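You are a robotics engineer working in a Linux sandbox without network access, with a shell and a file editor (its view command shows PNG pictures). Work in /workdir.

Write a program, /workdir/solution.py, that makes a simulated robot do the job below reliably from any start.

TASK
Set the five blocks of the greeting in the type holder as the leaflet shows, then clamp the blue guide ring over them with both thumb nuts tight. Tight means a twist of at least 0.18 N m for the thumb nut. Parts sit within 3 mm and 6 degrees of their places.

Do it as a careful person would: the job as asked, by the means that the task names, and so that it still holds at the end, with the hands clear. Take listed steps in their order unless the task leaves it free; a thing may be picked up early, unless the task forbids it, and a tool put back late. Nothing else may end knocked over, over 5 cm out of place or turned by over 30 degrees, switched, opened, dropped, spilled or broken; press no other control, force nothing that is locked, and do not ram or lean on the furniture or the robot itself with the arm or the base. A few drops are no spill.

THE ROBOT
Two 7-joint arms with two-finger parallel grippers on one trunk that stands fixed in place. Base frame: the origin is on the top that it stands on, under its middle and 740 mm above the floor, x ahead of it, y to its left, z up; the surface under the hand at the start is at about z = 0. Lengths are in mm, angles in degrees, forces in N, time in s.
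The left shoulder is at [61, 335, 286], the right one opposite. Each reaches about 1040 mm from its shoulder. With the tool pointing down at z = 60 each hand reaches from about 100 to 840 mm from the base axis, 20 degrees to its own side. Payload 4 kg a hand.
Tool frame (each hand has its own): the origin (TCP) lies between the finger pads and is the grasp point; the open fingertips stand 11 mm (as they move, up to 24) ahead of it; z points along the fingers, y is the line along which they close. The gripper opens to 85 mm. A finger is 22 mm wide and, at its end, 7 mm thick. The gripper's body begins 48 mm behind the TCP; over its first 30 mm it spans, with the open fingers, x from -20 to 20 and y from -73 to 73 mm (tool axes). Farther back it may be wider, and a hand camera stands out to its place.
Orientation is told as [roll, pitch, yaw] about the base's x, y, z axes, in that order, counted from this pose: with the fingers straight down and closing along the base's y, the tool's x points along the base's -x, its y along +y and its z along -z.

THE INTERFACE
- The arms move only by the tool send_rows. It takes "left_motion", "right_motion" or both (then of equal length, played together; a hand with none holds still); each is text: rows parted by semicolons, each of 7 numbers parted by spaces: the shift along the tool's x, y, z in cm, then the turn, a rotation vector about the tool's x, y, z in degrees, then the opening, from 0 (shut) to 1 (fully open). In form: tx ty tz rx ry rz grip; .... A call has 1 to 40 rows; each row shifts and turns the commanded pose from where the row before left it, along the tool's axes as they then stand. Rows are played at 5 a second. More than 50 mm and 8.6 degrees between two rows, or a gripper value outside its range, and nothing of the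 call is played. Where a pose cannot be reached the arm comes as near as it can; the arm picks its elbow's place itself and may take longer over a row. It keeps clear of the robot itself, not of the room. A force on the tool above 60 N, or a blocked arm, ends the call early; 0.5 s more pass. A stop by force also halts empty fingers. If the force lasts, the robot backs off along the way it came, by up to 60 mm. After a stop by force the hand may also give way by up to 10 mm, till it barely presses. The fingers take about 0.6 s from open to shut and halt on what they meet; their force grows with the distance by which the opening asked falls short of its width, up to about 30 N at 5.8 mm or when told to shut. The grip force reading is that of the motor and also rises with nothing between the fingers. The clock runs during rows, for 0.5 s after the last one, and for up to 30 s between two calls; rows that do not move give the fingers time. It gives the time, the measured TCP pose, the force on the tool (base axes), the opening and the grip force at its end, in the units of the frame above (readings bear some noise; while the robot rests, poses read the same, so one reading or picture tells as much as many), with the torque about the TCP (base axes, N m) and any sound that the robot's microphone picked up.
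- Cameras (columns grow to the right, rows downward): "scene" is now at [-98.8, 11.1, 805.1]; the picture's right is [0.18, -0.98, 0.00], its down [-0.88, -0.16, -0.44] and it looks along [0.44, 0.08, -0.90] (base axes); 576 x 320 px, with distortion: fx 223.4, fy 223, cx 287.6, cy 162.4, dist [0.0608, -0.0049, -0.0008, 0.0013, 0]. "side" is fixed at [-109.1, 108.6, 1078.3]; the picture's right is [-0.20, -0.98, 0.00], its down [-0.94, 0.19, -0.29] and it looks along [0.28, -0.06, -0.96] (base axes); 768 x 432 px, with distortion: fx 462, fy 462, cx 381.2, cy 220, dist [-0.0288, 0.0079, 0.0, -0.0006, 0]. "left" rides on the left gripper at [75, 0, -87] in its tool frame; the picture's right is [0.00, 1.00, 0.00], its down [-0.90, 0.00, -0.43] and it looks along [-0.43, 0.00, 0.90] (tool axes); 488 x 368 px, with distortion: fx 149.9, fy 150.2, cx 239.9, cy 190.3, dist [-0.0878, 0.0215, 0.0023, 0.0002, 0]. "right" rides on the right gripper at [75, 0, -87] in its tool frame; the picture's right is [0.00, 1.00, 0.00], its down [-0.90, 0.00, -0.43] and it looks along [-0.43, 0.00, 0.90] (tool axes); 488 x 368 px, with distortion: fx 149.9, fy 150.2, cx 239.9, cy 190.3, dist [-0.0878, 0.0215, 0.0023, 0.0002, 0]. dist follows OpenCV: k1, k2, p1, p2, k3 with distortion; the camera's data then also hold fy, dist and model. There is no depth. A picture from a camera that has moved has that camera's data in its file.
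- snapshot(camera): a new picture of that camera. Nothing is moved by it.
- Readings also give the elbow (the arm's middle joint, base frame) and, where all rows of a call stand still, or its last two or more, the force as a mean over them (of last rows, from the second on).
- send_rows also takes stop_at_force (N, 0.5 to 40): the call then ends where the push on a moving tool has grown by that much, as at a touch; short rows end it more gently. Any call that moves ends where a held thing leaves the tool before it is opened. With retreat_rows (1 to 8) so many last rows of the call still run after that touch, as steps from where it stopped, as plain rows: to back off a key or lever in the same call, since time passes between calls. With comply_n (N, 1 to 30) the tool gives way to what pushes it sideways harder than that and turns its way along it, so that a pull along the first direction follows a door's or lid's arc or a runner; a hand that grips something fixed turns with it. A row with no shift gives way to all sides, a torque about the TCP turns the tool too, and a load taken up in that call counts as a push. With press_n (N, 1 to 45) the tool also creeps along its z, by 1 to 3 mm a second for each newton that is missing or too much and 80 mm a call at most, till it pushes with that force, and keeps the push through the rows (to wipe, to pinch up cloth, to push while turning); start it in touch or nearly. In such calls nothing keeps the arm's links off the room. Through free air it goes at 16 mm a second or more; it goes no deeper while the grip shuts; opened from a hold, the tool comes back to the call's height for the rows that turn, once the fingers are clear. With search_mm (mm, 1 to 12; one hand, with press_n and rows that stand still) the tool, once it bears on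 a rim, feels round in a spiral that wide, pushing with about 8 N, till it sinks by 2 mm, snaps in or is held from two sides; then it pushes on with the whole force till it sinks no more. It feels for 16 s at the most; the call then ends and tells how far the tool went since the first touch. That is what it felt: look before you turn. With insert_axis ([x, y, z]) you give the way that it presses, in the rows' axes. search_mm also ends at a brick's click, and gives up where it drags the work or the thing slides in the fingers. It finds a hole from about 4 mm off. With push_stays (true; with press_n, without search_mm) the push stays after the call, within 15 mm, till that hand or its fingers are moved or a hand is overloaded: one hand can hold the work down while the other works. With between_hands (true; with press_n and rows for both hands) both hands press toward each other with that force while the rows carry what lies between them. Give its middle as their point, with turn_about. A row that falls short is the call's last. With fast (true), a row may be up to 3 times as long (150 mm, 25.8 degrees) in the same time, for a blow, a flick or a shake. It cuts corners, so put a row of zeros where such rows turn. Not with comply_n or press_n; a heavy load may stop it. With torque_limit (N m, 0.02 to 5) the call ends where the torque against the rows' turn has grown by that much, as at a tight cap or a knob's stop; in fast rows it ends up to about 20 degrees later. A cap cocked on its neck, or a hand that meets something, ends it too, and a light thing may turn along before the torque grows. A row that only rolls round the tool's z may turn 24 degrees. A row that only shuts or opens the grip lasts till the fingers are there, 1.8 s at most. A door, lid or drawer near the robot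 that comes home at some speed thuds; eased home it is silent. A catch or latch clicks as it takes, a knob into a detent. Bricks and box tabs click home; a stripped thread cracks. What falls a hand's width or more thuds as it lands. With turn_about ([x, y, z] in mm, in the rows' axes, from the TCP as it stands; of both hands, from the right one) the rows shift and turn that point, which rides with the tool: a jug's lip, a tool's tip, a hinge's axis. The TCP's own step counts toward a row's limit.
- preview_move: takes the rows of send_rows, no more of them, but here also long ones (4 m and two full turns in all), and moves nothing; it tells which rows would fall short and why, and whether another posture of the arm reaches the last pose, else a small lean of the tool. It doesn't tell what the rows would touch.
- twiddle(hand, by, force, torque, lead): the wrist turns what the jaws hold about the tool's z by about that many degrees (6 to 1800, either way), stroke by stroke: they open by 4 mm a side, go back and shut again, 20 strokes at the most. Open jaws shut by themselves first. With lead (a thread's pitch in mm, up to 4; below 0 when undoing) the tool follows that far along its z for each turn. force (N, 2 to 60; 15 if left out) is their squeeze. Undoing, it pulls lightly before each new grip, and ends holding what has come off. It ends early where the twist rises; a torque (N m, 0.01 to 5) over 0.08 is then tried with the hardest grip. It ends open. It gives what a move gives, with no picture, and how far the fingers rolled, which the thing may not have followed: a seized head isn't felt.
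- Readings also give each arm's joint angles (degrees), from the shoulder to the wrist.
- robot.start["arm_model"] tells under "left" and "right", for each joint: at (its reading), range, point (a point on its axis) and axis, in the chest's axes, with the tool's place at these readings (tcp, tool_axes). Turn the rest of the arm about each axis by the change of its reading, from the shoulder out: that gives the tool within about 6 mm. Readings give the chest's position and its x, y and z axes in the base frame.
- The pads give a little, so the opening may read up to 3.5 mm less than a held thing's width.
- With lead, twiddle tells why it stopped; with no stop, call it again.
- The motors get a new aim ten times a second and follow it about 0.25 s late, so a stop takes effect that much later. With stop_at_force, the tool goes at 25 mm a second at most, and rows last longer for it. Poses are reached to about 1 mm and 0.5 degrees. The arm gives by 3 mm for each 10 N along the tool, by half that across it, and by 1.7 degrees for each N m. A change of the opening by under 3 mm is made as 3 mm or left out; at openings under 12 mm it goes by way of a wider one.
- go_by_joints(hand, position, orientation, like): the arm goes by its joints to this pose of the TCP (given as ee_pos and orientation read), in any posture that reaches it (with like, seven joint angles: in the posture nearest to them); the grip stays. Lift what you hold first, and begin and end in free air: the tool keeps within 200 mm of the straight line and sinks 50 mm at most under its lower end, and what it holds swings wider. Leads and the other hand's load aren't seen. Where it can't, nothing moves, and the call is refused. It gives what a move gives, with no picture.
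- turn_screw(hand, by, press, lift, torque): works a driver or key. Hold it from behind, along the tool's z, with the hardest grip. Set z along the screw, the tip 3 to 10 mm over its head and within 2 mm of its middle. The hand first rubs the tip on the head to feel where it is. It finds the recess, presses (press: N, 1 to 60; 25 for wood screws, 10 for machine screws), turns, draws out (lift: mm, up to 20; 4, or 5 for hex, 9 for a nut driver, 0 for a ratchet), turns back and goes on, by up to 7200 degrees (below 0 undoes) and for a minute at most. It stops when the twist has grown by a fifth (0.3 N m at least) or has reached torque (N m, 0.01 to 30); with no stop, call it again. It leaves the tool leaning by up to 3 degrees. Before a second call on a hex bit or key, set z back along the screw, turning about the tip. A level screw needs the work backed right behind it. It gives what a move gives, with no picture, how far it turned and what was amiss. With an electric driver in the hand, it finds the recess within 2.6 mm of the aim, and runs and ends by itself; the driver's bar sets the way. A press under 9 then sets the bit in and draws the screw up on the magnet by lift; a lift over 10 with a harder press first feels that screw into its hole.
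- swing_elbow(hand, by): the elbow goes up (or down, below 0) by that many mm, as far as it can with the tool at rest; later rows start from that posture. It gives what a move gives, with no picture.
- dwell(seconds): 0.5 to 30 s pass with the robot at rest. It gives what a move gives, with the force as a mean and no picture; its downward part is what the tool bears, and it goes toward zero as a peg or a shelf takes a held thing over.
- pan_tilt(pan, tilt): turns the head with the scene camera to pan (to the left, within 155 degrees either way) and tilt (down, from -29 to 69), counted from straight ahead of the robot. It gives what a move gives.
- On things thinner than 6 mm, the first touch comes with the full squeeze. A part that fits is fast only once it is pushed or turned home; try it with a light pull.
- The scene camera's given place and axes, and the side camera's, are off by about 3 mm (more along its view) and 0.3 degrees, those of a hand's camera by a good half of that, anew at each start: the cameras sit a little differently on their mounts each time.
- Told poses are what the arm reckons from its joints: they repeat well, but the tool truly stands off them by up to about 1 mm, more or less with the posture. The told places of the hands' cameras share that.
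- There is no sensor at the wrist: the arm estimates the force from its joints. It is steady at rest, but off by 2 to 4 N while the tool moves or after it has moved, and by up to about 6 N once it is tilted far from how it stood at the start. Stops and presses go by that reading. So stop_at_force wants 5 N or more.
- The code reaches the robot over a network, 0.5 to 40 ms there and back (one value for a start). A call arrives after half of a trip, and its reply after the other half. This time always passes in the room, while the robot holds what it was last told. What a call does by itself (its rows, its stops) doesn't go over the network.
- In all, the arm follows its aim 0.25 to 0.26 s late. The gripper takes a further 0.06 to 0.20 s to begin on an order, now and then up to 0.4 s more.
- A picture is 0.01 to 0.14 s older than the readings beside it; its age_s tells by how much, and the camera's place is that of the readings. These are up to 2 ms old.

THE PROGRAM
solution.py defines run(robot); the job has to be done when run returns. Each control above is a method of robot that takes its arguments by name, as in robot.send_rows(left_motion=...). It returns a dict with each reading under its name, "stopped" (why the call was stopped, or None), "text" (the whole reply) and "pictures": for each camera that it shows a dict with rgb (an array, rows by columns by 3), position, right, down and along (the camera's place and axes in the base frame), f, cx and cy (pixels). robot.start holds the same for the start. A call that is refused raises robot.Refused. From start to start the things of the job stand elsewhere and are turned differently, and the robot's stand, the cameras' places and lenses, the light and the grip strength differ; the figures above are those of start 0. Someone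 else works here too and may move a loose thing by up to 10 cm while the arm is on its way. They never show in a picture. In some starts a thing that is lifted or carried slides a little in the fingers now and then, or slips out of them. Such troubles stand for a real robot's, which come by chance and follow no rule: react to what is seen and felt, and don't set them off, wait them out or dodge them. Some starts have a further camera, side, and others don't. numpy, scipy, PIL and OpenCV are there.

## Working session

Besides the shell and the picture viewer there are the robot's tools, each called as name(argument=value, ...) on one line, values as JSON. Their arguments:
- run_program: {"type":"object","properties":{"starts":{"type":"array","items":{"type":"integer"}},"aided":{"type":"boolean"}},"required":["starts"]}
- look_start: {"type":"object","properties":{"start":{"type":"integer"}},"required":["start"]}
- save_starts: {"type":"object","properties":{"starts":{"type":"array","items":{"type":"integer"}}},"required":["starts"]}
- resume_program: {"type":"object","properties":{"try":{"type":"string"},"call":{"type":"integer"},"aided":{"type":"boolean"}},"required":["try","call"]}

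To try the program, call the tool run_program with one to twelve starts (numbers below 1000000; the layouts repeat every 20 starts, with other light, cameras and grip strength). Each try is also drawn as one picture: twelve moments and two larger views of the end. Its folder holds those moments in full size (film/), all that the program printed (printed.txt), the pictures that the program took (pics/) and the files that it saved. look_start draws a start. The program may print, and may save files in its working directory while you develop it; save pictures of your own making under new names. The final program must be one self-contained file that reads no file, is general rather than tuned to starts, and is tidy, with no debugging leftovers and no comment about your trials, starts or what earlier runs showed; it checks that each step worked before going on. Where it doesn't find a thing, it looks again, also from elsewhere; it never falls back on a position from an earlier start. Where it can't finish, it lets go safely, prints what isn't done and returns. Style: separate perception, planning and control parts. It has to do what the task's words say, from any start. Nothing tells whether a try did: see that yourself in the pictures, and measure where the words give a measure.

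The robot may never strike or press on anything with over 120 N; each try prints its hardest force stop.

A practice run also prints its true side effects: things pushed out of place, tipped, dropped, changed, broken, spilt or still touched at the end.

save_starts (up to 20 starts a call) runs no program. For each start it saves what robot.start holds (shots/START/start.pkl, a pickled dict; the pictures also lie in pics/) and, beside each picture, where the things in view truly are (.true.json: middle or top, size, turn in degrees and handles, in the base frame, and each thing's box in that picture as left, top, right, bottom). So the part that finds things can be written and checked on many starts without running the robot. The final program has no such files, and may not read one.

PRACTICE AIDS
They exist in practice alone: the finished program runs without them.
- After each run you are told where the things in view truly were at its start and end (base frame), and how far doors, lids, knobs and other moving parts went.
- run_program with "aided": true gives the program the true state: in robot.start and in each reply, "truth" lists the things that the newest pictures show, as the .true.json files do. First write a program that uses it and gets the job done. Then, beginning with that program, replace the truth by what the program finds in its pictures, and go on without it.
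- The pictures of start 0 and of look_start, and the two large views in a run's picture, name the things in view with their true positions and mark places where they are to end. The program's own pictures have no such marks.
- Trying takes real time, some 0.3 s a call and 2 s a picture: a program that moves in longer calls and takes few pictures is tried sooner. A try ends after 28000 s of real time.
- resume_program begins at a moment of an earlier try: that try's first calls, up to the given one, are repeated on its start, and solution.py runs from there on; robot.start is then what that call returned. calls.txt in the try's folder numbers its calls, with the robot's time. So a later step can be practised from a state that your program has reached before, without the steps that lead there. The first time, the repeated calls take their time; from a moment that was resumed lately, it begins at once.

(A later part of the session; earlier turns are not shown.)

```bash
cd /workdir; cat src/z_job.py src/e_world.py
```

```text
# ======================================================================================
# The job
# ======================================================================================

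PATIENCE = 24               # steps in a row that may go by without one more part in its seat


class Job:
    """Takes one step after another, each chosen by what is known at the time."""

    def __init__(self, robot):
        self.cell = Cell(robot)
        self.troubles = (Setback, robot.Refused)
        self.main = None            # the side of the arm that fills the holder
        self.home = None            # where the holder stood, if it had to be slid
        self.checked = True         # whether the holder has been looked into since a hand was last busy with a part

    @property
    def world(self):
        return self.cell.world

    @property
    def to_do(self):
        return self.world.to_do if self.world else PARTS

    @property
    def is_done(self):
        return self.checked and not self.to_do and (self.home is None or apart(self.home, self.world.holder.pose.p) < 30.0)

    def run(self):
        try:
            self.work()
            outcome = "Done: the greeting is set, and the ring is clamped with both nuts tight."
        except GiveUp as reason:
            outcome = f"Not done: {', '.join(self.to_do)} ({reason})."
        finally:
            self.wind_up()
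        print(outcome)

    def work(self):
        fewest, idle = len(PARTS), 0
        while idle < PATIENCE:
            checkpoint(self)  #dbg
            try:
                self.recover()
                if self.is_done:
                    return
                self.step()
            except self.troubles as trouble:
                print("Trying again:", trouble)
            idle += 1
            if len(self.to_do) < fewest:
                fewest, idle, self.world.shunned = len(self.to_do), 0, []
        raise GiveUp("too many setbacks")

    def step(self):
        if self.main is None:
            return self.prepare()
        self.cell.search()
        self.world.free_covered_seats()
        if self.world.strays:
            return self.clear(max(self.world.strays, key=urgency))
        if not self.checked:
            return self.check_holder()
        if not self.to_do:
            return self.push_back()
        if not is_workable(self.main, self.world.holder.pose, self.world):
            return self.shift_holder()
        if self.cell.arms[self.main].mount is None:
            return self.cell.calibrate(self.cell.use(self.main))
        if not self.world.free_studs:
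            return self.retighten(min(self.world.unsecured, key=lambda nut: nut.visits))
        return self.deliver(self.to_do[0])

    def prepare(self):
        """Find all the things, and choose the arm that fills the holder and the way round that the greeting stands."""
        if self.world is None:
            self.cell.find_room()
        self.cell.overview()
        self.cell.search()
        holder = self.world.holder
        options = [(side, holder.pose @ Pose.level((0, 0, 0), yaw)) for side in ARM_AXIS for yaw in (0, 180)]
        self.main, holder.pose = min(options, key=lambda option: burden(*option, self.world))
        report(self.world)  #dbg

    def check_holder(self):
        """See that all that has been put into the holder sits right."""
        if self.world.unsecured:
            views = list(itertools.islice(self.cell.views_round(self.world.holder.pose.p, self.main), 2))
            if self.world.holder.view not in views:
                raise Setback("the holder could not be looked into")
            self.world.check_placed(views)
        self.checked = not self.world.fallen

    def shift_holder(self):
        move = holder_slide(self.main, self.main, self.world) or holder_slide(other(self.main), self.main, self.world)
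        if move is None:
            raise GiveUp("the holder stands where no hand can fill it")
        arm = self.cell.use(move.side)
        if self.approach(arm, move):
            self.checked = False
            self.home = move.thing.pose.p if self.home is None else self.home
            slide_holder(self.cell, arm, move)

    def push_back(self):
        """A holder that had to be slid ends near where it stood. After a setback it is left where it is."""
        home, self.home = self.home, None
        push = holder_push(self.main, home - self.world.holder.pose.p, self.world)
        if push is None:
            raise Setback("the holder cannot be pushed back to where it stood")
        push_holder(self.cell, self.cell.use(self.main), *push)
        self.home, self.checked = home, False

    def clear(self, stray):
        move = clearing_move(self.main, stray, self.world)
        if move is None:
            stray.doubt()
            self.world.shunned = []
            raise Setback(f"no hand can take the {stray.kind} as it lies")
        self.carry_out(move)

    def deliver(self, kind):
        moves = list(filter(None, (next_move(self.main, thing, self.world) for thing in self.world.all(kind))))
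        if moves:
            self.carry_out(max(moves, key=lambda move: move.final))
        else:
            self.world.one(kind).astray = True

    def approach(self, arm, move):
        """Bring the open hand over a thing and look. Gives the thing if it still lies as planned."""
        thing, grasp, planned = move.thing, move.grasp, move.thing.pose
        arm.grip(grasp.opening)
        if not self.cell.travel(arm, [hover(arm, planned @ grasp.tool, grasp.opening)]):
            self.world.shunned.append(planned @ grasp.tool)
            raise Setback(f"no way to the {thing.kind}")
        if thing.astray:
            return thing
        view = self.cell.look(arm)
        if thing in self.world.things and thing.view is not view:
            view = self.cell.inspect(planned.p, arm.side)
        for found in self.world.all(thing.kind):
            turned = 0.0 if thing.kind == "nut" else wrap(found.pose.yaw - planned.yaw)
            if view and found.view is view and apart(found.pose.p, planned.p) < 8 and abs(turned) < 8:
                ignored = [found] + [t for t in self.world.things if t.placed and thing.kind == "holder"]
                return found if can_lower(arm.side, found.pose @ grasp.tool, grasp.opening, solids(self.world, ignored, 1.5)) else None
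        if thing.view is not view:
            thing.view = None
        return None

    def carry_out(self, move):
        note("move", move.thing.kind, move.side, move.final, move.thing.astray, move.grasp.turns_left, "from", ps(move.thing.pose), "to", ps(move.target), "tool", ps(move.thing.pose @ move.grasp.tool), move.grasp.width)  #dbg
        seat = self.world.holder.pose.inverse() @ move.target
        arm = self.cell.use(move.side)
        thing = self.approach(arm, move)
        if thing is None:
            return
        self.pick_up(arm, thing, move)
        if not move.final:
            return set_down(self.cell, arm, [move.target])
        bring_to_holder(self.cell, arm, seat)
        self.seat(arm, thing.kind, self.world.holder.pose @ seat)

    def pick_up(self, arm, thing, move):
        if move.final or thing.astray:
            self.checked = False
        try:
            take(arm, thing, move.grasp)
        except Setback:
            self.world.shunned.append(thing.pose @ move.grasp.tool)
            thing.doubt()
            raise
        self.world.forget([thing])
        for stray in self.world.things:
            if stray.astray:
                stray.doubt()
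        if move.final:
            arm.load.hold = measure_load(arm, arm.snapshot(), 3.0) or arm.load.hold
        lift_clear(arm)
        check_grip(arm)

    def seat(self, arm, kind, target):
        """Put the held part into its seat. The last block is pressed home, and a nut is tightened."""
        thing = Thing(kind, target, placed=True)
        if kind == "nut":
            thing.pose, thing.loose = start_nut(arm, target), True
        elif kind == "ring":
            seat_ring(arm, target)
        elif kind == "lovely":
            seat_last_block(self.cell, arm, Slot(arm, self.world.holder.pose))
        else:
            alone = not any(self.world.one(name, placed=True) for name, (_, y) in SLOTS.items() if y == SLOTS[kind][1])
            seat_outer_block(arm, Slot(arm, self.world.holder.pose), alone)
        self.world.things.append(thing)
        if kind == "lovely" and feel_top(arm, target(UP * BLOCK_HEIGHT / 2)) > 2.5:
            thing.doubt()
        if kind == "nut":
            self.tighten(arm, thing)

    def tighten(self, arm, nut):
        """The nut between the fingers has to be felt right down on the ring, or it comes off again."""
        self.checked = False
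        nut.visits += 1
        tight = turn_tight(arm, nut.pose)
        if feel_top(arm, nut.pose(UP * NUT_HEIGHT / 2)) > 2.5:
            reach_round(self.cell, arm, nut.pose)
            unscrew(arm, nut.pose)
            self.world.forget([nut])
            raise Setback("the nut does not go right down")
        nut.loose = not tight

    def retighten(self, nut):
        if nut.visits > 3:
            raise GiveUp("a nut could not be felt to be tight")
        arm = self.cell.use(self.main)
        self.checked = False
        reach_round(self.cell, arm, nut.pose)
        self.tighten(arm, nut)

    def recover(self):
        """Bring the hands up clear and empty. What has slipped out of one is looked for where it fell."""
        for arm in self.cell.arms.values():
            if arm.load and arm.load.kind == "holder":
                self.world.move_holder(level_at(release(arm), 0.0), None)
            if arm.load:
                arm.grip(0.0)
                if arm.opening < 4.0:
                    self.world.things.append(Thing(arm.load.kind, level_at(arm.pose @ arm.load.hold, 8.0), astray=True))
                    arm.load, self.checked = None, False
            lift_clear(arm)
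            if arm.load:
                set_down(self.cell, arm)

    def wind_up(self):
        """End with the hands empty and out of the way. With no better place, a load is let go on what is under it."""
        for in_place in (False, False, True) if self.world else ():
            try:
                for arm in self.cell.arms.values():
                    if arm.load and in_place:
                        arm.lower(lowest_point(arm.aim, arm.opening, arm.load_points) + 3.0, 50.0)
                        release(arm)
                self.recover()
                self.cell.park_both()
                return
            except self.troubles as trouble:
                print("While clearing up:", trouble)


def run(robot):
    Job(robot).run()
# ======================================================================================
# Perception: what is known to be where
# ======================================================================================

CLOSE_RANGE = 235.0         # from farther than this a small thing is noted but not told apart
GOOD_MISFIT, SURE_MISFIT = 0.15, 0.09
SEAT_TOLERANCE = 2.2
RING_FREEDOM = np.array([30.0, 30.0, 10.0, 3.0, 3.0, 30.0])
REST_POINTS = np.array([(x, y, REST_TOP) for x in (26, -26) for y in range(-45, 46, 5)], float)
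HALF_TURN = Pose.level((0, 0, 0), 180.0)


@dataclass(eq=False)
class Thing:
    kind: str               # a block's name, "nut", "ring", "rest", "holder" or "unknown"
    pose: Pose
    view: View = None       # the close view that the pose was last measured in; without one the thing is only a hint
    radius: float = 0.0     # of an unknown thing
    sureness: float = 0.0   # that a block's print is read the right way up; of other things, that they are there
    placed: bool = False
    loose: bool = False     # a nut on its stud that has not been felt to be tight
    astray: bool = False    # it may lie anyhow, so that one picture doesn't tell its pose
    visits: int = 0

    def doubt(self):
        self.view, self.placed, self.loose, self.astray, self.visits = None, False, False, True, 0


def reading_sureness(view, name, pose, misfit):
    """How much better a block fits this way round than the other; below zero if it fits worse."""
    return 2 * np.log(fit_standing(view, name, pose @ HALF_TURN, (True,))[1] / misfit)


def identify(view, island):
    """(kind, pose, misfit) of the upright block or nut that best explains an island or a part of it."""
    found = []
    centre = view.on_level(island.pixels.mean(0), BLOCK_HEIGHT)
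    for likeness, name, pose in glyph_guesses(view, centre, island.radius)[:2]:
        if likeness > 0.65:
            found.append((name, *fit_standing(view, name, pose)))
    brass = island.pixels[(view.masks["brass"][island.pixels[:, 1], island.pixels[:, 0]] > 0.5) | (island.radius < 20)]
    if len(brass) > 25:
        pose = Pose(view.on_level(brass.mean(0), NUT_HEIGHT - 3) - UP * (NUT_HEIGHT / 2 - 3))
        found.append(("nut", *fit_standing(view, "nut", pose, (False, False, True))))
    note("identify", island.centre.round(), int(island.area), [(k, round(m, 3)) for k, _, m in found])  #dbg
    return min(found, key=lambda f: f[2], default=(None, None, 1.0))


def is_close(view, point, extra=0.0):
    """Whether a hand's camera looks down on a point from near by."""
    sight = point - view.camera.p
    return view.tool is not None and np.linalg.norm(sight) < CLOSE_RANGE + extra and apart(point, view.camera.p) < extra - 1.15 * sight[2]


def level_at(pose, z):
    return Pose.level((*pose.p[:2], z), pose.yaw)


def rest_shown(view, pose):
    """How much wood a picture shows in the place of a ring's rest that stands under this pose."""
    return view.mask_at("warm", level_at(pose, 0.0)(REST_POINTS)).mean()


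def level_ring(view, pose):
    """For a ring that lies about level on the table or on its rest, the exact pose; else None."""
    z = RING_THICK + REST_TOP * (pose.p[2] > (10.0 if rest_shown(view, pose) > 0.3 else 14.0))
    slack = 8.0 if view.camera is view.told else 3.5
    return level_at(pose, z) if pose.tilt < 3.5 and abs(pose.p[2] - z) < slack else None


def upper_face(kind):
    if kind == "ring":
        return RING_POINTS
    return corners(kind)[corners(kind)[:, 2] > 0] * [0.7, 0.7, 1.0]


def is_gone(view, thing):
    """Whether the picture shows bare table in the place of a small thing."""
    if np.linalg.norm(thing.pose.p - view.camera.p) > (400 if view.tool else 1400):
        return False
    spread = 5.0 if thing.kind != "unknown" and view.tool else 14.0
    points = thing.pose.p + np.array([(x, y, 0) for x in (-1, -0.5, 0, 0.5, 1) for y in (-1, -0.5, 0, 0.5, 1)]) * spread
    return view.mask_at("table", points).min() > 0.5


def colour_share(views, colour, points):
    """The share of the points in sight at which the pictures show a colour; 1 with none in sight."""
    shown = np.concatenate([view.mask_at(colour, points)[view.sees(points)] for view in views])
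    return shown.mean() if shown.size else 1.0
< truncated lines 339-395 >
...Counter(t.kind for t in self.things if t.placed or t.view)).elements())

    @property
    def fallen(self):
        """Strays that have not been measured yet."""
        return [t for t in self.things if t.astray and t.view is None]

    @property
    def strays(self):
        """Those that have."""
        return [t for t in self.things if t.astray and t.view]

    @property
    def unsecured(self):
        """The parts in the holder that a hand may shift. Under a nut nothing can move."""
        return [t for t in self.things if t.placed and (t.loose or not self.all("nut", placed=True))]

    @property
    def free_studs(self):
        """The seats, in the holder's frame, that have no nut yet."""
        return [seat for seat in NUT_SEATS if all(apart(nut.pose.p, self.holder.pose(seat.p)) > STUD_X for nut in self.all("nut", placed=True))]

    def forget(self, things):
        self.things = [t for t in self.things if t not in things]

    def replace(self, thing):
        self.forget([t for t in self.things if t.kind == thing.kind])
        self.things.append(thing)

    def on_table(self, points, margin):
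        """Whether points lie well inside the hull of the table that has been seen, and neither at its front edge nor behind the leaflet's foot."""
        sides = ConvexHull(table_map(20.0)[self.table][:, :2]).equations
        along, behind, _ = np.moveaxis(self.leaflet.inverse()(points), -1, 0)
        inside = (np.asarray(points)[..., :2] @ sides[:, :2].T + sides[:, 2]).max(-1) < -margin
        return inside & (behind > margin + 25 - TABLE_FRONT) & ((behind < 0) | (np.abs(along) > LEAFLET_WIDTH / 2 + 0.6 * behind))

    def observe_table(self, view):
        self.table |= ndimage.binary_opening(view.mask_at("table", table_map(20.0)) > 0.9, np.ones((3, 3)))

    def observe(self, view, held=None):
        self.observe_table(view)
        if view.tool is not None:
            self.observe_leaflet(view)
        self.observe_holder(view)
        if held != "ring" and not self.one("ring", placed=True):
            self.observe_ring(view)
        self.observe_small_things(view)

    def observe_leaflet(self, view):
        def foot(eye):
            edges = Edges.line((15 - LEAFLET_WIDTH / 2, 0, 0), (LEAFLET_WIDTH / 2 - 15, 0, 0), (0, -1, 0), PAPER, 5.0)
            return edges.only(np.linalg.norm(edges.points - eye, axis=1) < 300)

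        if len(foot(self.leaflet.inverse()(view.camera.p)).points) > 30:
            fit = fit_edges([view], foot, self.leaflet, np.array([10.0, 10.0, 0.01, 0.01, 0.01, 1.0]))
            if fit.share > 0.7 and fit.count > 25:
                self.leaflet = fit.pose

    def fit_holder(self, view, pose):
        shape = partial(holder_shape, ringed=bool(self.one("ring", placed=True)))
        fit = fit_edges([view.blinded(view.blind + view.masks["print"])], shape, level_at(pose, 0.0), ON_TABLE, (9, 5, 3, 1.5, 1.5))
        note("holder fit", ps(fit.pose), round(fit.share, 2), fit.count, round(fit.spread))  #dbg
        return fit

    def shows_seated_ring(self, view):
        ring = self.one("ring", placed=True)
        return ring is not None and colour_share([view], "print", ring.pose(np.vstack([RING_POINTS, TAB_POINTS]))) > 0.9

    def observe_holder(self, view):
        """A guess takes the holder elsewhere only when its place has been seen to be bare, or has been looked at in vain."""
        holder = self.holder
        if holder and is_close(view, holder.pose.p, 30.0) and view.sees(holder.pose(PLATE_POINTS)).sum() > 2:
            fit = self.fit_holder(view, holder.pose)
            if fit.is_sure:
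                self.move_holder(fit.pose, view)
            if fit.share > 0.6 or fit.share > 0.4 and slide(fit.pose, holder.pose) < 1.5 or self.shows_seated_ring(view):
                return
            holder.view, holder.sureness = None, 0.0 if holder.visits else np.inf
        elif holder and view.mask_at("table", holder.pose(PLATE_POINTS)).mean() > 0.45:
            holder.view, holder.sureness = None, 0.0
        elif holder and holder.view:
            return
        for guess, score in guess_holder(view):
            fit = self.fit_holder(view, guess) if is_close(view, guess.p, 30.0) else None
            sure = fit is not None and fit.is_sure
            elsewhere = holder is None or apart(guess.p, holder.pose.p) > 12 and score > holder.sureness
            if sure or elsewhere and score > 1.33:
                if holder is None:
                    self.things.append(Thing("holder", guess))
                self.move_holder(fit.pose if sure else guess, view if sure else None, score)
                return

    def move_holder(self, pose, view, sureness=0.0):
        """The holder keeps the way round that it had, and what is in it goes along."""
        holder = self.holder
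        if abs(wrap(pose.yaw - holder.pose.yaw)) > 90:
            pose = pose @ HALF_TURN
        for thing in self.things:
            if thing.placed:
                thing.pose = pose @ holder.pose.inverse() @ thing.pose
        holder.pose, holder.view, holder.sureness, holder.visits = pose, view, sureness, 0

    def observe_ring(self, view):
        ring = self.one("ring")
        guesses = [guess for guess in guess_ring(view, REST_TOP + RING_THICK) if self.on_table(guess.p, 30.0)]
        if ring and ring.astray:
            if ring.view is None and guesses and apart(ring.pose.p, guesses[0].p) > 60:
                ring.pose = guesses[0]
            return
        shown = ring is not None and view.sees(ring.pose(RING_POINTS)).mean() > 0.6
        if shown and view.mask_at("table", ring.pose(RING_POINTS)).mean() > 0.5:
            self.forget([ring])
            ring, shown = None, False
        for guess in ([ring.pose] if shown else []) + guesses:
            pose = is_close(view, guess.p, 30.0) and fit_ring([view], guess, RING_FREEDOM)
            pose = pose and level_ring(view, pose)
            if pose:
                self.move_ring(view, Thing("ring", pose, view))
                return
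        if guesses and (ring is None or shown and view.mask_at("blue", ring.pose(RING_POINTS)).mean() < 0.5):
            self.move_ring(view, Thing("ring", guesses[0], visits=ring.visits if ring else 0))

    def move_ring(self, view, ring):
        """The rest is known from the ring that lies on it."""
        self.replace(ring)
        rest = self.one("rest")
        if rest is None or rest_shown(view, ring.pose) > max(rest_shown(view, rest.pose), 0.3):
            self.replace(Thing("rest", level_at(ring.pose, 0.0)))

    def observe_small_things(self, view):
        small = [t for t in self.things if t.kind in SMALL + ("unknown",)]
        self.forget([t for t in small if not t.placed and t not in self.fallen and is_gone(view, t)])
        known = self.all("rest") + [t for t in self.things if t.kind in SMALL and (t.placed or (t.view if t.astray else self.track(view, t)))]
        for _ in range(3):
            count = len(known)
            for island in small_things(view, [points for thing in known for points in thing_hulls(thing, 1.15)]):
                if not self.on_table(island.centre, 15.0) or not island.whole:
                    continue
                kind, pose, misfit = identify(view, island) if is_close(view, island.centre) else (None, None, 1.0)
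                if misfit < self.tolerated_misfit(kind):
                    known.append(self.add_part(view, kind, pose, misfit))
                elif view.tool is None or is_close(view, island.centre, 70.0):
                    self.add_unknown(view, island)
            if len(known) == count:
                break

    def tolerated_misfit(self, kind):
        """A find has to fit well if the thing is thought to be elsewhere, or if anything may lie anyhow.
        One picture doesn't tell whether a fallen nut is upside down."""
        if kind not in self.to_do or kind == "nut" and any(thing.kind == kind for thing in self.fallen):
            return 0.0
        return GOOD_MISFIT if kind in self.missing and not self.fallen else SURE_MISFIT

    def track(self, view, thing):
        """Measure a known part anew where it was. Tells whether it is still there."""
        if not (is_close(view, thing.pose.p) and view.sees(thing.pose(corners(thing.kind)), 0.0).all()):
            return False
        pose, misfit = fit_standing(view, thing.kind, thing.pose)
        step = thing.pose.step_to(pose)
        note("track", thing.kind, step[[0, 1, 5]].round(1), round(misfit, 3))  #dbg
        if misfit > GOOD_MISFIT or np.linalg.norm(step[:3]) > 5 or abs(step[5]) > 6:
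            return False
        self.update_part(view, thing, pose, misfit)
        return True

    @staticmethod
    def update_part(view, thing, pose, misfit):
        thing.pose, thing.view, thing.visits = pose, view, 0
        if thing.kind != "nut" and thing.sureness < 2:
            thing.sureness += reading_sureness(view, thing.kind, pose, misfit)
            note("sureness", thing.kind, round(thing.sureness, 2))  #dbg
            if thing.sureness < 0:
                thing.pose, thing.sureness = pose @ HALF_TURN, -thing.sureness

    def add_part(self, view, kind, pose, misfit):
        thing = Thing(kind, pose)
        self.update_part(view, thing, pose, misfit)
        self.forget([t for t in self.things if t.kind in SMALL and not t.placed and thing_solids(thing)[0].distance(t.pose.p) < 5])
        self.forget([t for t in self.all("unknown") if apart(t.pose.p, pose.p) < 8 + half_size(kind)[0]])
        self.forget(self.all(kind) if kind != "nut" else [])
        self.things.append(thing)
        return thing

    def add_unknown(self, view, island):
        ring = self.one("ring")
        if ring and apart(ring.pose.p, island.centre) < 62 and not is_close(view, island.centre):
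            return
        if self.holder and np.all(np.abs(self.holder.pose.inverse()(island.centre)[:2]) < np.array(PLATE) / 2):
            return
        parts = view.shadow([t.pose(corners(t.kind) * 1.3) for t in self.things if t.kind in SMALL])
        if parts[island.pixels[:, 1], island.pixels[:, 0]].mean() > 0.6:
            return
        thing = next((t for t in self.all("unknown") if apart(t.pose.p, island.centre) < 22), None)
        if thing is None:
            self.things.append(Thing("unknown", Pose(island.centre), radius=min(island.radius, 30.0), sureness=island.shore))
            return
        if is_close(view, island.centre):
            thing.pose, thing.radius = Pose(island.centre), min(island.radius, 30.0)
        thing.sureness += island.shore

    def remeasure_holder(self, views):
        """Of several pictures that show the holder, the steepest tells its place best."""
        view = min(views, key=lambda view: apart(view.camera.p, self.holder.pose.p))
        fit = self.fit_holder(view, self.holder.pose)
        if fit.is_sure:
            self.move_holder(fit.pose, view)

    def check_placed(self, views):
        """Doubt the parts in the holder that the pictures don't show in their seats."""
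        self.remeasure_holder(views)
        for thing in self.unsecured:
            if not sits_at(views, thing.kind, thing.pose):
                thing.doubt()

    def free_covered_seats(self):
        """The middle row and the ring have to come off again if a part that goes in before them is not in its seat."""
        out = set(self.to_do) - set(self.missing)
        for thing in self.things:
            if thing.placed and thing.kind in ("lovely", "ring") and out & set(PARTS[:PARTS.index(thing.kind)]):
                thing.placed, thing.astray, thing.view = False, True, self.holder.view

    def sort_out(self, views, centre):
        """Account for the missing parts round a point, from pictures taken on all sides of it.
        A stray ring hides what is under it, so that waits till the ring is away."""
        if self.holder and self.holder.view in views:
            self.remeasure_holder(views)
        near = [t for t in self.things if t.kind in PARTS + ("unknown",) and apart(t.pose.p, centre) < STRAY_RANGE]
        for thing in near:
            measured = thing.view or thing in self.unsecured
            lost = thing.kind in SMALL and not thing.placed and thing.view not in views and apart(thing.pose.p, centre) < STRAY_RANGE / 2
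            if measured and (thing.astray or lost or has_left(views, thing)):
                thing.doubt()
        while thing := self.find_seated(views) or self.find_stray(views, centre):
            hints = [t for t in self.all(thing.kind) + self.all("unknown") if t.view is None]
            self.forget([t for t in hints if t in near or t.astray or t.kind == thing.kind != "nut"])
            self.things.append(thing)
            note("found", thing.kind, ps(thing.pose), thing.placed, thing.astray)  #dbg
            if thing.kind == "ring" and thing.astray:
                break
        for thing in self.things:
            if thing.astray and thing.view is views[0] and apart(thing.pose.p, centre) > STRAY_RANGE / 2:
                thing.doubt()

    def find_seated(self, views):
        """A missing block, or the ring, that sits where it belongs or close to that; or None."""
        shown = self.holder and self.holder.view in views
        for kind in (kind for kind in self.missing if shown and kind in SEATS):
            seat = self.holder.pose @ SEATS[kind]
            if sits_at(views, kind, seat):
                return Thing(kind, seat, placed=True)
            if pose := find_displaced(views, kind, seat):
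                return Thing(kind, pose, views[0], astray=True)
        return None

    def find_stray(self, views, centre):
        """The missing part that explains most of what no known thing does, or None."""
        known = [t for t in self.things if t.view or t.placed or t.kind in ("holder", "rest")]
        results = {kind: StraySearch(views, kind, centre, known, self.on_table).run() for kind in dict.fromkeys(self.missing) if kind != "holder"}
        if not any(results.values()):
            return None
        kind = max(filter(results.get, results), key=lambda k: results[k][0])
        pose = results[kind][1]
        if kind == "ring":
            pose = fit_ring(views, pose, RING_FREEDOM) or pose
            level = level_ring(views[0], pose)
            return Thing(kind, level or pose, views[0], astray=level is None)
        for seat in self.free_studs if kind == "nut" and self.one("ring", placed=True) else ():
            if apart(pose.p, self.holder.pose(seat.p)) < 8.0:
                return Thing(kind, self.holder.pose @ seat, placed=True, loose=True)
        standing = level_at(pose, half_size(kind)[2])
        if pose.tilt < 5 and abs(pose.p[2] - standing.p[2]) < 2.5:
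            for thing in (Thing(kind, standing), Thing(kind, standing @ HALF_TURN)):
                if self.track(views[0], thing):
                    return thing
        return Thing(kind, pose, views[0], astray=True)
```

```bash
cd /workdir; cat src/g_grasp.py
```

```text
# ======================================================================================
# Planning: grasps
# ======================================================================================

LEANS = (0.0, 12.0, -12.0, 24.0, -24.0, 36.0, -36.0)
STEEPEST_LEAN, CAMERA_LEAN = 62.0, 50.0     # the second is toward the side of the camera, which would meet the table
TOP_GRIP = 4.7              # the fingers are thin over this length, and thicker behind it
FINGER_HALF = 11.0


@dataclass
class Grasp:
    tool: Pose              # in the frame of the thing
    width: float
    opening: float          # on the way to the thing
    release: float          # on the way from it
    effort: float
    up: tuple = (0.0, 0.0, 1.0)     # the thing's axis that points up when it is set down

    @property
    def turns_left(self):
        """Quarter turns that the thing is from upright when it has been set down."""
        return round(1 - self.up[2])


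def grasps_at(tips, yaw, width, lean=0.0, effort=0.0, gaps=(7.0, 3.5)):
    """Grasps that lean about the closing line, with the lower corners of the fingertips at the height of a point."""
    lift = FINGER_HALF * abs(np.sin(np.radians(lean)))
    tool = Pose.tool(tips + UP * lift, yaw) @ Pose(R=turn((0, lean, 0))) @ Pose(-UP * finger_reach(width))
    return [Grasp(tool, width, width + 2 * gap, width + 5.0, effort + abs(lean) / 30 + (gaps[0] - gap) / 8) for gap in gaps]


def ring_grasps(angles, leans):
    """By the wall, so that the ring stays round; and as deep as what it lies on allows."""
    return [grasp for angle, flip, lean, depth in itertools.product(angles, (90, -90), leans, (6.5, 4.9))
            for grasp in grasps_at(39.1 * heading(angle) - UP * depth, angle + flip, 11.2, lean, abs(wrap(angle - 90, 180)) / 60 + 0.6 * (6.5 - depth), (5.5,))]


def seating_grasps(kind, world):
    """The grasps in which a thing can be put into its seat. Beside a row of blocks only the fingers' thin ends have room."""
    if kind == "ring":
        return ring_grasps((90, 270), LEANS[:5])
    if kind == "nut":
        return [grasp for yaw in range(0, 360, 15) for grasp in grasps_at(UP * (4 - NUT_HEIGHT / 2), yaw, 2 * NUT_RADIUS)]
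    if kind == "lovely":
        return [grasp for yaw in (90, 270) for grasp in grasps_at(UP * (BLOCK_HEIGHT / 2 - TOP_GRIP), yaw, BLOCK_LENGTH[kind])]
    narrow = any(world.one(name, placed=True) for name, (_, y) in SLOTS.items() if y != SLOTS[kind][1])
    depths = (TOP_GRIP,) if narrow else (11.0, TOP_GRIP)
    return [grasp for yaw in (0, 180) for depth in depths
            for grasp in grasps_at(UP * (BLOCK_HEIGHT / 2 - depth), yaw, BLOCK_WIDTH, effort=(depths[0] - depth) / 10)]


def carrying_grasps(kind):
    """The grasps in which an upright thing can be set down elsewhere on the table."""
    if kind == "ring":
        return ring_grasps((90, 270, 65, 115, 245, 295, 40, 140, 220, 320), LEANS)
    if kind == "holder":
        return [grasp for y in (33.7, -33.7) for yaw in (0, 180) for lean in LEANS[:5]
                for grasp in grasps_at(np.array([0, y, POCKET_FLOOR + 1.5]), yaw, 24.4, lean, gaps=(7.5,))]
    tips = UP * (3.0 - half_size(kind)[2])
    if kind == "nut":
        return [grasp for yaw in range(0, 360, 30) for lean in LEANS for grasp in grasps_at(tips, yaw, 2 * NUT_RADIUS, lean)]
    return [grasp for yaw, width in ((0, BLOCK_WIDTH), (90, BLOCK_LENGTH[kind])) for flip in (0, 180) for lean in LEANS
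            for up in (4, 15) for grasp in grasps_at(tips + UP * up, yaw + flip, width, lean, yaw / 300 + up / 20)]


def grip_planes(kind, pose):
    """For each line along which a stray block or nut can be gripped: axes with y along it, the width, and points
    between the places that the pads may touch, each for about 10 mm^2."""
    if kind == "nut":
        level = bearing(np.cross(pose.R[2], UP))
        head = np.outer(spaced(NUT_HEAD / 2, 1.0) + (NUT_HEIGHT - NUT_HEAD) / 2, UP)
        if abs(pose.R[2, 2]) > 0.95:
            return [(turn(UP * angle), 2 * NUT_RADIUS, head) for angle in range(0, 360, 30)]
        foot = np.array([5.0 * heading(angle) for angle in range(0, 360, 45)])
        return [plane for axes in (turn(UP * (level + 90)), turn(UP * (level - 90)))
                for plane in ((axes, 2 * NUT_RADIUS, head), (axes @ turn((90, 0, 0)), NUT_HEIGHT, foot))]
    planes = []
    for axis, sign in FACES:
        closing, across = sign * np.eye(3)[axis], np.eye(3)[axis - 1]
        face = itertools.product(*([0.0] if i == axis else spaced(half, 3.1) for i, half in enumerate(half_size(kind))))
        planes.append((np.c_[np.cross(closing, across), closing, across], 2 * half_size(kind)[axis], np.array(list(face))))
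    return planes


def stray_grasps(kind, pose):
    """Grasps from all sides. One that leans to one side and sets the thing down leaning to the other gives it a quarter turn."""
    if kind == "ring":
        return carrying_grasps(kind)
    grasps, random = [], np.random.default_rng(0)
    for (axes, width, contact), angle in itertools.product(grip_planes(kind, pose), range(0, 360, 15)):
        R = axes @ turn((0, angle, 0))
        for up in (*axes.T[::2], *-axes.T[::2]):
            lean_now, lean_then = np.degrees(np.arccos(np.clip([-pose.R[2] @ R[:, 2], -up @ R[:, 2]], -1, 1)))
            half_height = (corners(kind) @ up).max()
            camera_dip = np.degrees(np.arcsin(np.clip(max(-pose.R[2] @ R[:, 0], -up @ R[:, 0]), -1, 1)))
            if max(lean_now, lean_then) > STEEPEST_LEAN or camera_dip > CAMERA_LEAN or half_height > 20:
                continue
            tips = random.uniform((-1, 0, -1), (1, 0, 1), (400, 3)) * (np.abs(contact @ R).max(0) + [8, 0, 8]) @ R.T
            x, _, z = np.moveaxis((contact - tips[:, None]) @ R, -1, 0)
            area = 10 * np.clip(np.minimum(FINGER_HALF - np.abs(x), -z) / 3, 0, 1).sum(1)
            ends = tips[:, None] + np.outer((FINGER_HALF, -FINGER_HALF), R[:, 0])
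            good = (area > 30) & (z.min(1) > -40) & (pose(ends)[..., 2].min(1) > 1.5) & ((ends @ up).min(1) > -half_height - 0.5)
            effort = 4 * (1 - up[2]) + (lean_now + lean_then) / 90 + half_height / 15
            grasps += [Grasp(Pose(tips[i], R) @ Pose(-UP * finger_reach(width)), width, width + 2 * gap, width + 8.0,
                             effort + 60 / area[i] + (6 - gap) / 5, tuple(up)) for i in np.flatnonzero(good)[:16] for gap in (6.0, 3.0)]
    return grasps


def takes(side, pose, grasps, obstacles, shunned=()):
    """(cost, grasp) of the grasps in which a hand can take a thing that lies so, the easiest first.
    Tool poses that have been tried in vain are shunned."""
    for cost, grasp in sorted(((strain(side, pose @ grasp.tool) + grasp.effort, grasp) for grasp in grasps), key=lambda o: o[0]):
        tool = pose @ grasp.tool
        if cost < np.inf and all(np.linalg.norm(tool.step_to(tried) / [5, 5, 5, 3, 3, 3]) > 4 for tried in shunned) \
                and can_lower(side, tool, grasp.opening, obstacles) and clearances(side, [tool], grasp.width, obstacles).min() > 0:
            yield cost, grasp


# ======================================================================================
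# Planning: the moves that bring a thing to its seat
# ======================================================================================

WEDGE = 12.0                # the tilt with which the last block is worked in between the others
STROKE = 150.0              # by which a nut is turned at a time


@dataclass
class Move:
    side: str
    thing: Thing
    grasp: Grasp
    target: Pose            # of the thing: its seat, or a free spot on the way there
    final: bool = False


def other(side):
    return "left" if side == "right" else "right"


def seats(kind, world):
    """Poses in the holder's frame in which a thing is where it belongs."""
    if kind != "nut":
        return [SEATS[kind]] + ([SEATS[kind] @ HALF_TURN] if kind == "ring" else [])
    return [Pose.level(seat.p, yaw) for seat in world.free_studs for yaw in range(0, 360, 45)]


def wedged(seat, sign, share=1.0):
    """The last block's pose, tilted so that its foot leads with the edge on the side of that sign."""
    edge = Pose((0, sign * BLOCK_WIDTH / 2, -BLOCK_HEIGHT / 2))
    return seat @ edge @ Pose(R=turn((-sign * share * WEDGE, 0, 0))) @ edge.inverse()


def wedge_sides(side, seat, grasp, obstacles):
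    """The sides to which the hand can tilt the last block, the easier first."""
    tools = {sign: wedged(seat.shifted(UP * BLOCK_HEIGHT), sign) @ grasp.tool for sign in (1, -1)}
    return sorted((sign for sign, tool in tools.items() if strain(side, tool) < np.inf and can_lower(side, tool, grasp.width, obstacles, 20.0)),
                  key=lambda sign: strain(side, tools[sign]))


def seat_strain(side, kind, tool):
    """A nut is begun with the wrist turned back for the first stroke."""
    return strain(side, tool) + (np.inf if kind == "nut" and abs(polar(side, tool)[3] - STROKE / 2) > 30 else 0.0)


def can_seat(side, kind, seat, grasp, obstacles):
    tool = seat @ grasp.tool
    if seat_strain(side, kind, tool) == np.inf or not can_lower(side, tool, grasp.release, obstacles):
        return False
    if kind == "nut":
        sweep = [tool @ Pose.level((0, 0, 0), angle) for angle in range(0, 360, 30)]
        return clearances(side, sweep, 40.0, [solid for solid in obstacles if solid not in ROBOT_SOLIDS]).min() > 0
    return kind != "lovely" or bool(wedge_sides(side, seat, grasp, obstacles))


def round_holder(world, but=()):
    """The obstacles to a hand that works in the holder."""
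    return solids(world, [t for t in world.things if t.placed or t.kind == "holder" or t in but])


def direct_move(side, thing, pose, world, holder=None):
    """The move that brings a thing from this pose straight into its seat, or None."""
    obstacles, round_it = solids(world, [thing]), round_holder(world, [thing])
    targets = [(holder or world.holder.pose) @ seat for seat in seats(thing.kind, world)]
    options = []
    for cost, grasp in itertools.islice(takes(side, pose, seating_grasps(thing.kind, world), obstacles, world.shunned), 8):
        options += [(cost + seat_strain(side, thing.kind, target @ grasp.tool), grasp, target) for target in targets]
    for cost, grasp, target in sorted(options, key=lambda o: o[0]):
        if cost < np.inf and can_seat(side, thing.kind, target, grasp, round_it):
            return Move(side, thing, grasp, target, True)
    return None


def is_free(world, kind, pose, obstacles, room):
    points = pose(outline_points(kind))
    return world.on_table(points, 40.0).all() and all(solid.distance(points).min() > room for solid in obstacles if solid is not TABLE)


def free_spots(kind, near, side, world, obstacles):
    """Places on the table that suit an arm and have room all round, the nearest to a point first."""
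    size = TAB_END if kind == "ring" else half_size(kind).max()
    spots = table_map(20.0)[ndimage.binary_erosion(world.table)]
    radius = np.linalg.norm(spots[:, :2] - ARM_AXIS[side], axis=1)
    room = np.min([solid.distance(spots + 10 * UP) for solid in obstacles if solid is not TABLE], 0) - size
    cost = np.linalg.norm(spots - near, axis=1) + 3 * np.maximum(np.abs(radius - HANDY_RADIUS) - 160, 0) + 3 * np.maximum(40 - room, 0)
    good = (radius > 260) & (radius < 700) & (room > 15) & world.on_table(spots, 50.0 + size)
    return spots[good][np.argsort(cost[good])]


def lying_poses(kind, up, spot):
    """Poses of a thing that lies on a spot of the table with this axis up, turned every way."""
    lie = Pose(-UP * (np.vstack(hulls(kind)) @ up).min(), Rotation.align_vectors([UP], [up])[0].as_matrix())
    return [Pose.level(spot, yaw) @ lie for yaw in range(0, 360, 30)]


def can_set_down(side, target, grasp, obstacles):
    """The fingertips may meet the table just before the thing does."""
    tool = target.shifted(2 * UP) @ grasp.tool
    return strain(side, tool) < np.inf and can_lower(side, tool, grasp.release, obstacles)


def drop_off(side, kind, grasp, near, world, but=()):
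    """Poses on the table in which a held thing can be set down. One that has to be turned further goes far enough out for that."""
    obstacles = solids(world, but)
    spots = free_spots(kind, near, side, world, obstacles)
    for spot in sorted(spots, key=lambda spot: grasp.turns_left > 0 and apart(spot, ARM_AXIS[side]) < TURNING_RADIUS)[:90:3]:
        targets = sorted(lying_poses(kind, grasp.up, spot), key=lambda target: strain(side, target @ grasp.tool))
        yield from itertools.islice((target for target in targets if can_set_down(side, target, grasp, obstacles)), 4)


def relay_move(side, main, thing, world):
    """A move to a free spot from which the main arm can bring the thing straight into its seat, or None."""
    obstacles = solids(world, [thing])
    options = list(itertools.islice(takes(side, thing.pose, carrying_grasps(thing.kind), obstacles, world.shunned), 4))
    spots = [spot for spot in free_spots(thing.kind, (thing.pose.p + world.holder.pose.p) / 2, main, world, obstacles)
             if 200 < apart(spot, ARM_AXIS[side]) < 760]
    for spot in spots[:60:2] if options else ():
        pairs = [(cost + strain(side, target @ grasp.tool) + abs(wrap(target.yaw - thing.pose.yaw)) / 400, grasp, target)
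                 for cost, grasp in options for target in lying_poses(thing.kind, UP, spot)]
        for _, grasp, target in sorted(pairs, key=lambda o: o[0])[:12]:
            if can_set_down(side, target, grasp, obstacles) and direct_move(main, thing, target, world):
                return Move(side, thing, grasp, target)
    return None


def next_move(main, thing, world):
    return (direct_move(main, thing, thing.pose, world) or relay_move(main, main, thing, world)
            or relay_move(other(main), main, thing, world))


def can_turn(side, kind, pose, turns_left, obstacles):
    """Whether a thing that lies so can be given a quarter turn toward upright on the spot."""
    grasps = sorted((grasp for grasp in stray_grasps(kind, pose) if grasp.turns_left < turns_left), key=lambda grasp: grasp.effort)
    return any(can_set_down(side, target, grasp, obstacles) for _, grasp in takes(side, pose, grasps[:40], obstacles)
               for target in lying_poses(kind, grasp.up, pose.p * SIDEWAYS))


def stray_move(side, thing, world, margin):
    """A move that puts a stray on a free spot: upright, or so that the next move can turn it toward that. Or None."""
    kind, obstacles = thing.kind, solids(world, [thing])
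    for _, grasp in itertools.islice(takes(side, thing.pose, stray_grasps(kind, thing.pose), solids(world, [thing], margin), world.shunned), 60):
        for target in itertools.islice(drop_off(side, kind, grasp, thing.pose.p, world, [thing]), 16):
            if not grasp.turns_left or can_turn(side, kind, target, grasp.turns_left, obstacles):
                return Move(side, thing, grasp, target)
    return None


def urgency(stray):
    """The topmost stray goes first; of the set type, the middle row."""
    return stray.pose(np.vstack(hulls(stray.kind)))[:, 2].max() + (stray.kind == "lovely")


def clearing_move(main, thing, world):
    """The move of a stray by the main arm or the other, with room to spare or else with little."""
    moves = (stray_move(side, thing, world, margin) for margin in (2.5, 0.5) for side in (main, other(main)))
    return next(filter(None, moves), None)


def is_workable(side, holder, world):
    """Whether an arm can put all that is still to come into a holder that stands so."""
    obstacles = [TABLE] + room_solids(world.leaflet)
    studs = [holder((x, 0, 55.0)) for x in (STUD_X, -STUD_X)]
    if not Posture(side, [Pose.tool(stud, 0.0) for stud in studs]).is_possible(12.0):
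        return False
    for kind in dict.fromkeys(world.to_do):
        grasps = seating_grasps(kind, world)
        for _, alike in itertools.groupby(seats(kind, world), key=lambda seat: seat.p[0]):
            if not any(can_seat(side, kind, holder @ seat, grasp, obstacles) for seat in alike for grasp in grasps):
                return False
    return True


def holder_slide(side, main, world):
    """The shortest straight slide of the holder to where the main arm can work in it, or None."""
    holder, obstacles = world.holder, round_holder(world)
    options = list(takes(side, holder.pose, carrying_grasps("holder"), obstacles))
    for distance, turned, direction in itertools.product((15, 30, 45, 65, 90, 120, 160), (0, 20, -20), range(0, 360, 20)) if options else ():
        way = [holder.pose.nudged(share * np.r_[distance * heading(direction), 0, 0, turned]) for share in np.linspace(0.2, 1, 5)]
        short = way[-1].shifted(-8 * heading(direction))
        if all(is_free(world, "holder", pose, obstacles, 3.0) for pose in way) and is_workable(main, way[-1], world) and is_workable(main, short, world):
            for _, grasp in options:
                if all(strain(side, pose @ grasp.tool) < np.inf and can_lower(side, pose @ grasp.tool, grasp.opening, obstacles) for pose in way):
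                    return Move(side, holder, grasp, way[-1])
    return None


def holder_push(side, way, world):
    """A push of the filled holder some of this way, with shut fingers at the middle of one of its sides:
    the tool's first and last pose, and the holder's last. Or None."""
    holder, gap = level_at(world.holder.pose, 0.0), 7.0
    ahead, half = max(((sign * holder.R[:, axis], PLATE[axis] / 2) for axis in (0, 1) for sign in (1, -1)), key=lambda o: o[0] @ way)
    push = ahead * min(ahead @ way, 40.0)
    if not is_free(world, "holder", holder.shifted(push), round_holder(world), 3.0):
        return None
    for yaw in (0, 180):
        begin = Pose.tool(holder.p - ahead * (half + FINGER_HALF + gap) + UP * (finger_reach(0.0) + 5.0), bearing(ahead) + yaw)
        end = begin.shifted(ahead * gap + push)
        if max(strain(side, begin), strain(side, end)) < np.inf and can_lower(side, begin, 0.0, solids(world)) \
                and can_lower(side, end, 0.0, round_holder(world)):
            return begin, end, holder.shifted(push)
    return None


def burden(side, holder, world):
    """A rough count of the extra moves that the job takes with this arm as the main one."""
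    total = 0.0 if is_workable(side, holder, world) else 3.5
    for thing in world.things:
        if thing.kind in PARTS and not thing.placed and not direct_move(side, thing, thing.pose, world, holder):
            reached = any(takes(side, thing.pose, carrying_grasps(thing.kind), solids(world, [thing])))
            total += (1.0 if reached else 3.0) * (3.0 if thing.kind == "ring" else 1.0)
    return total + abs(apart(holder.p, ARM_AXIS[side]) - HANDY_RADIUS) / 200
```

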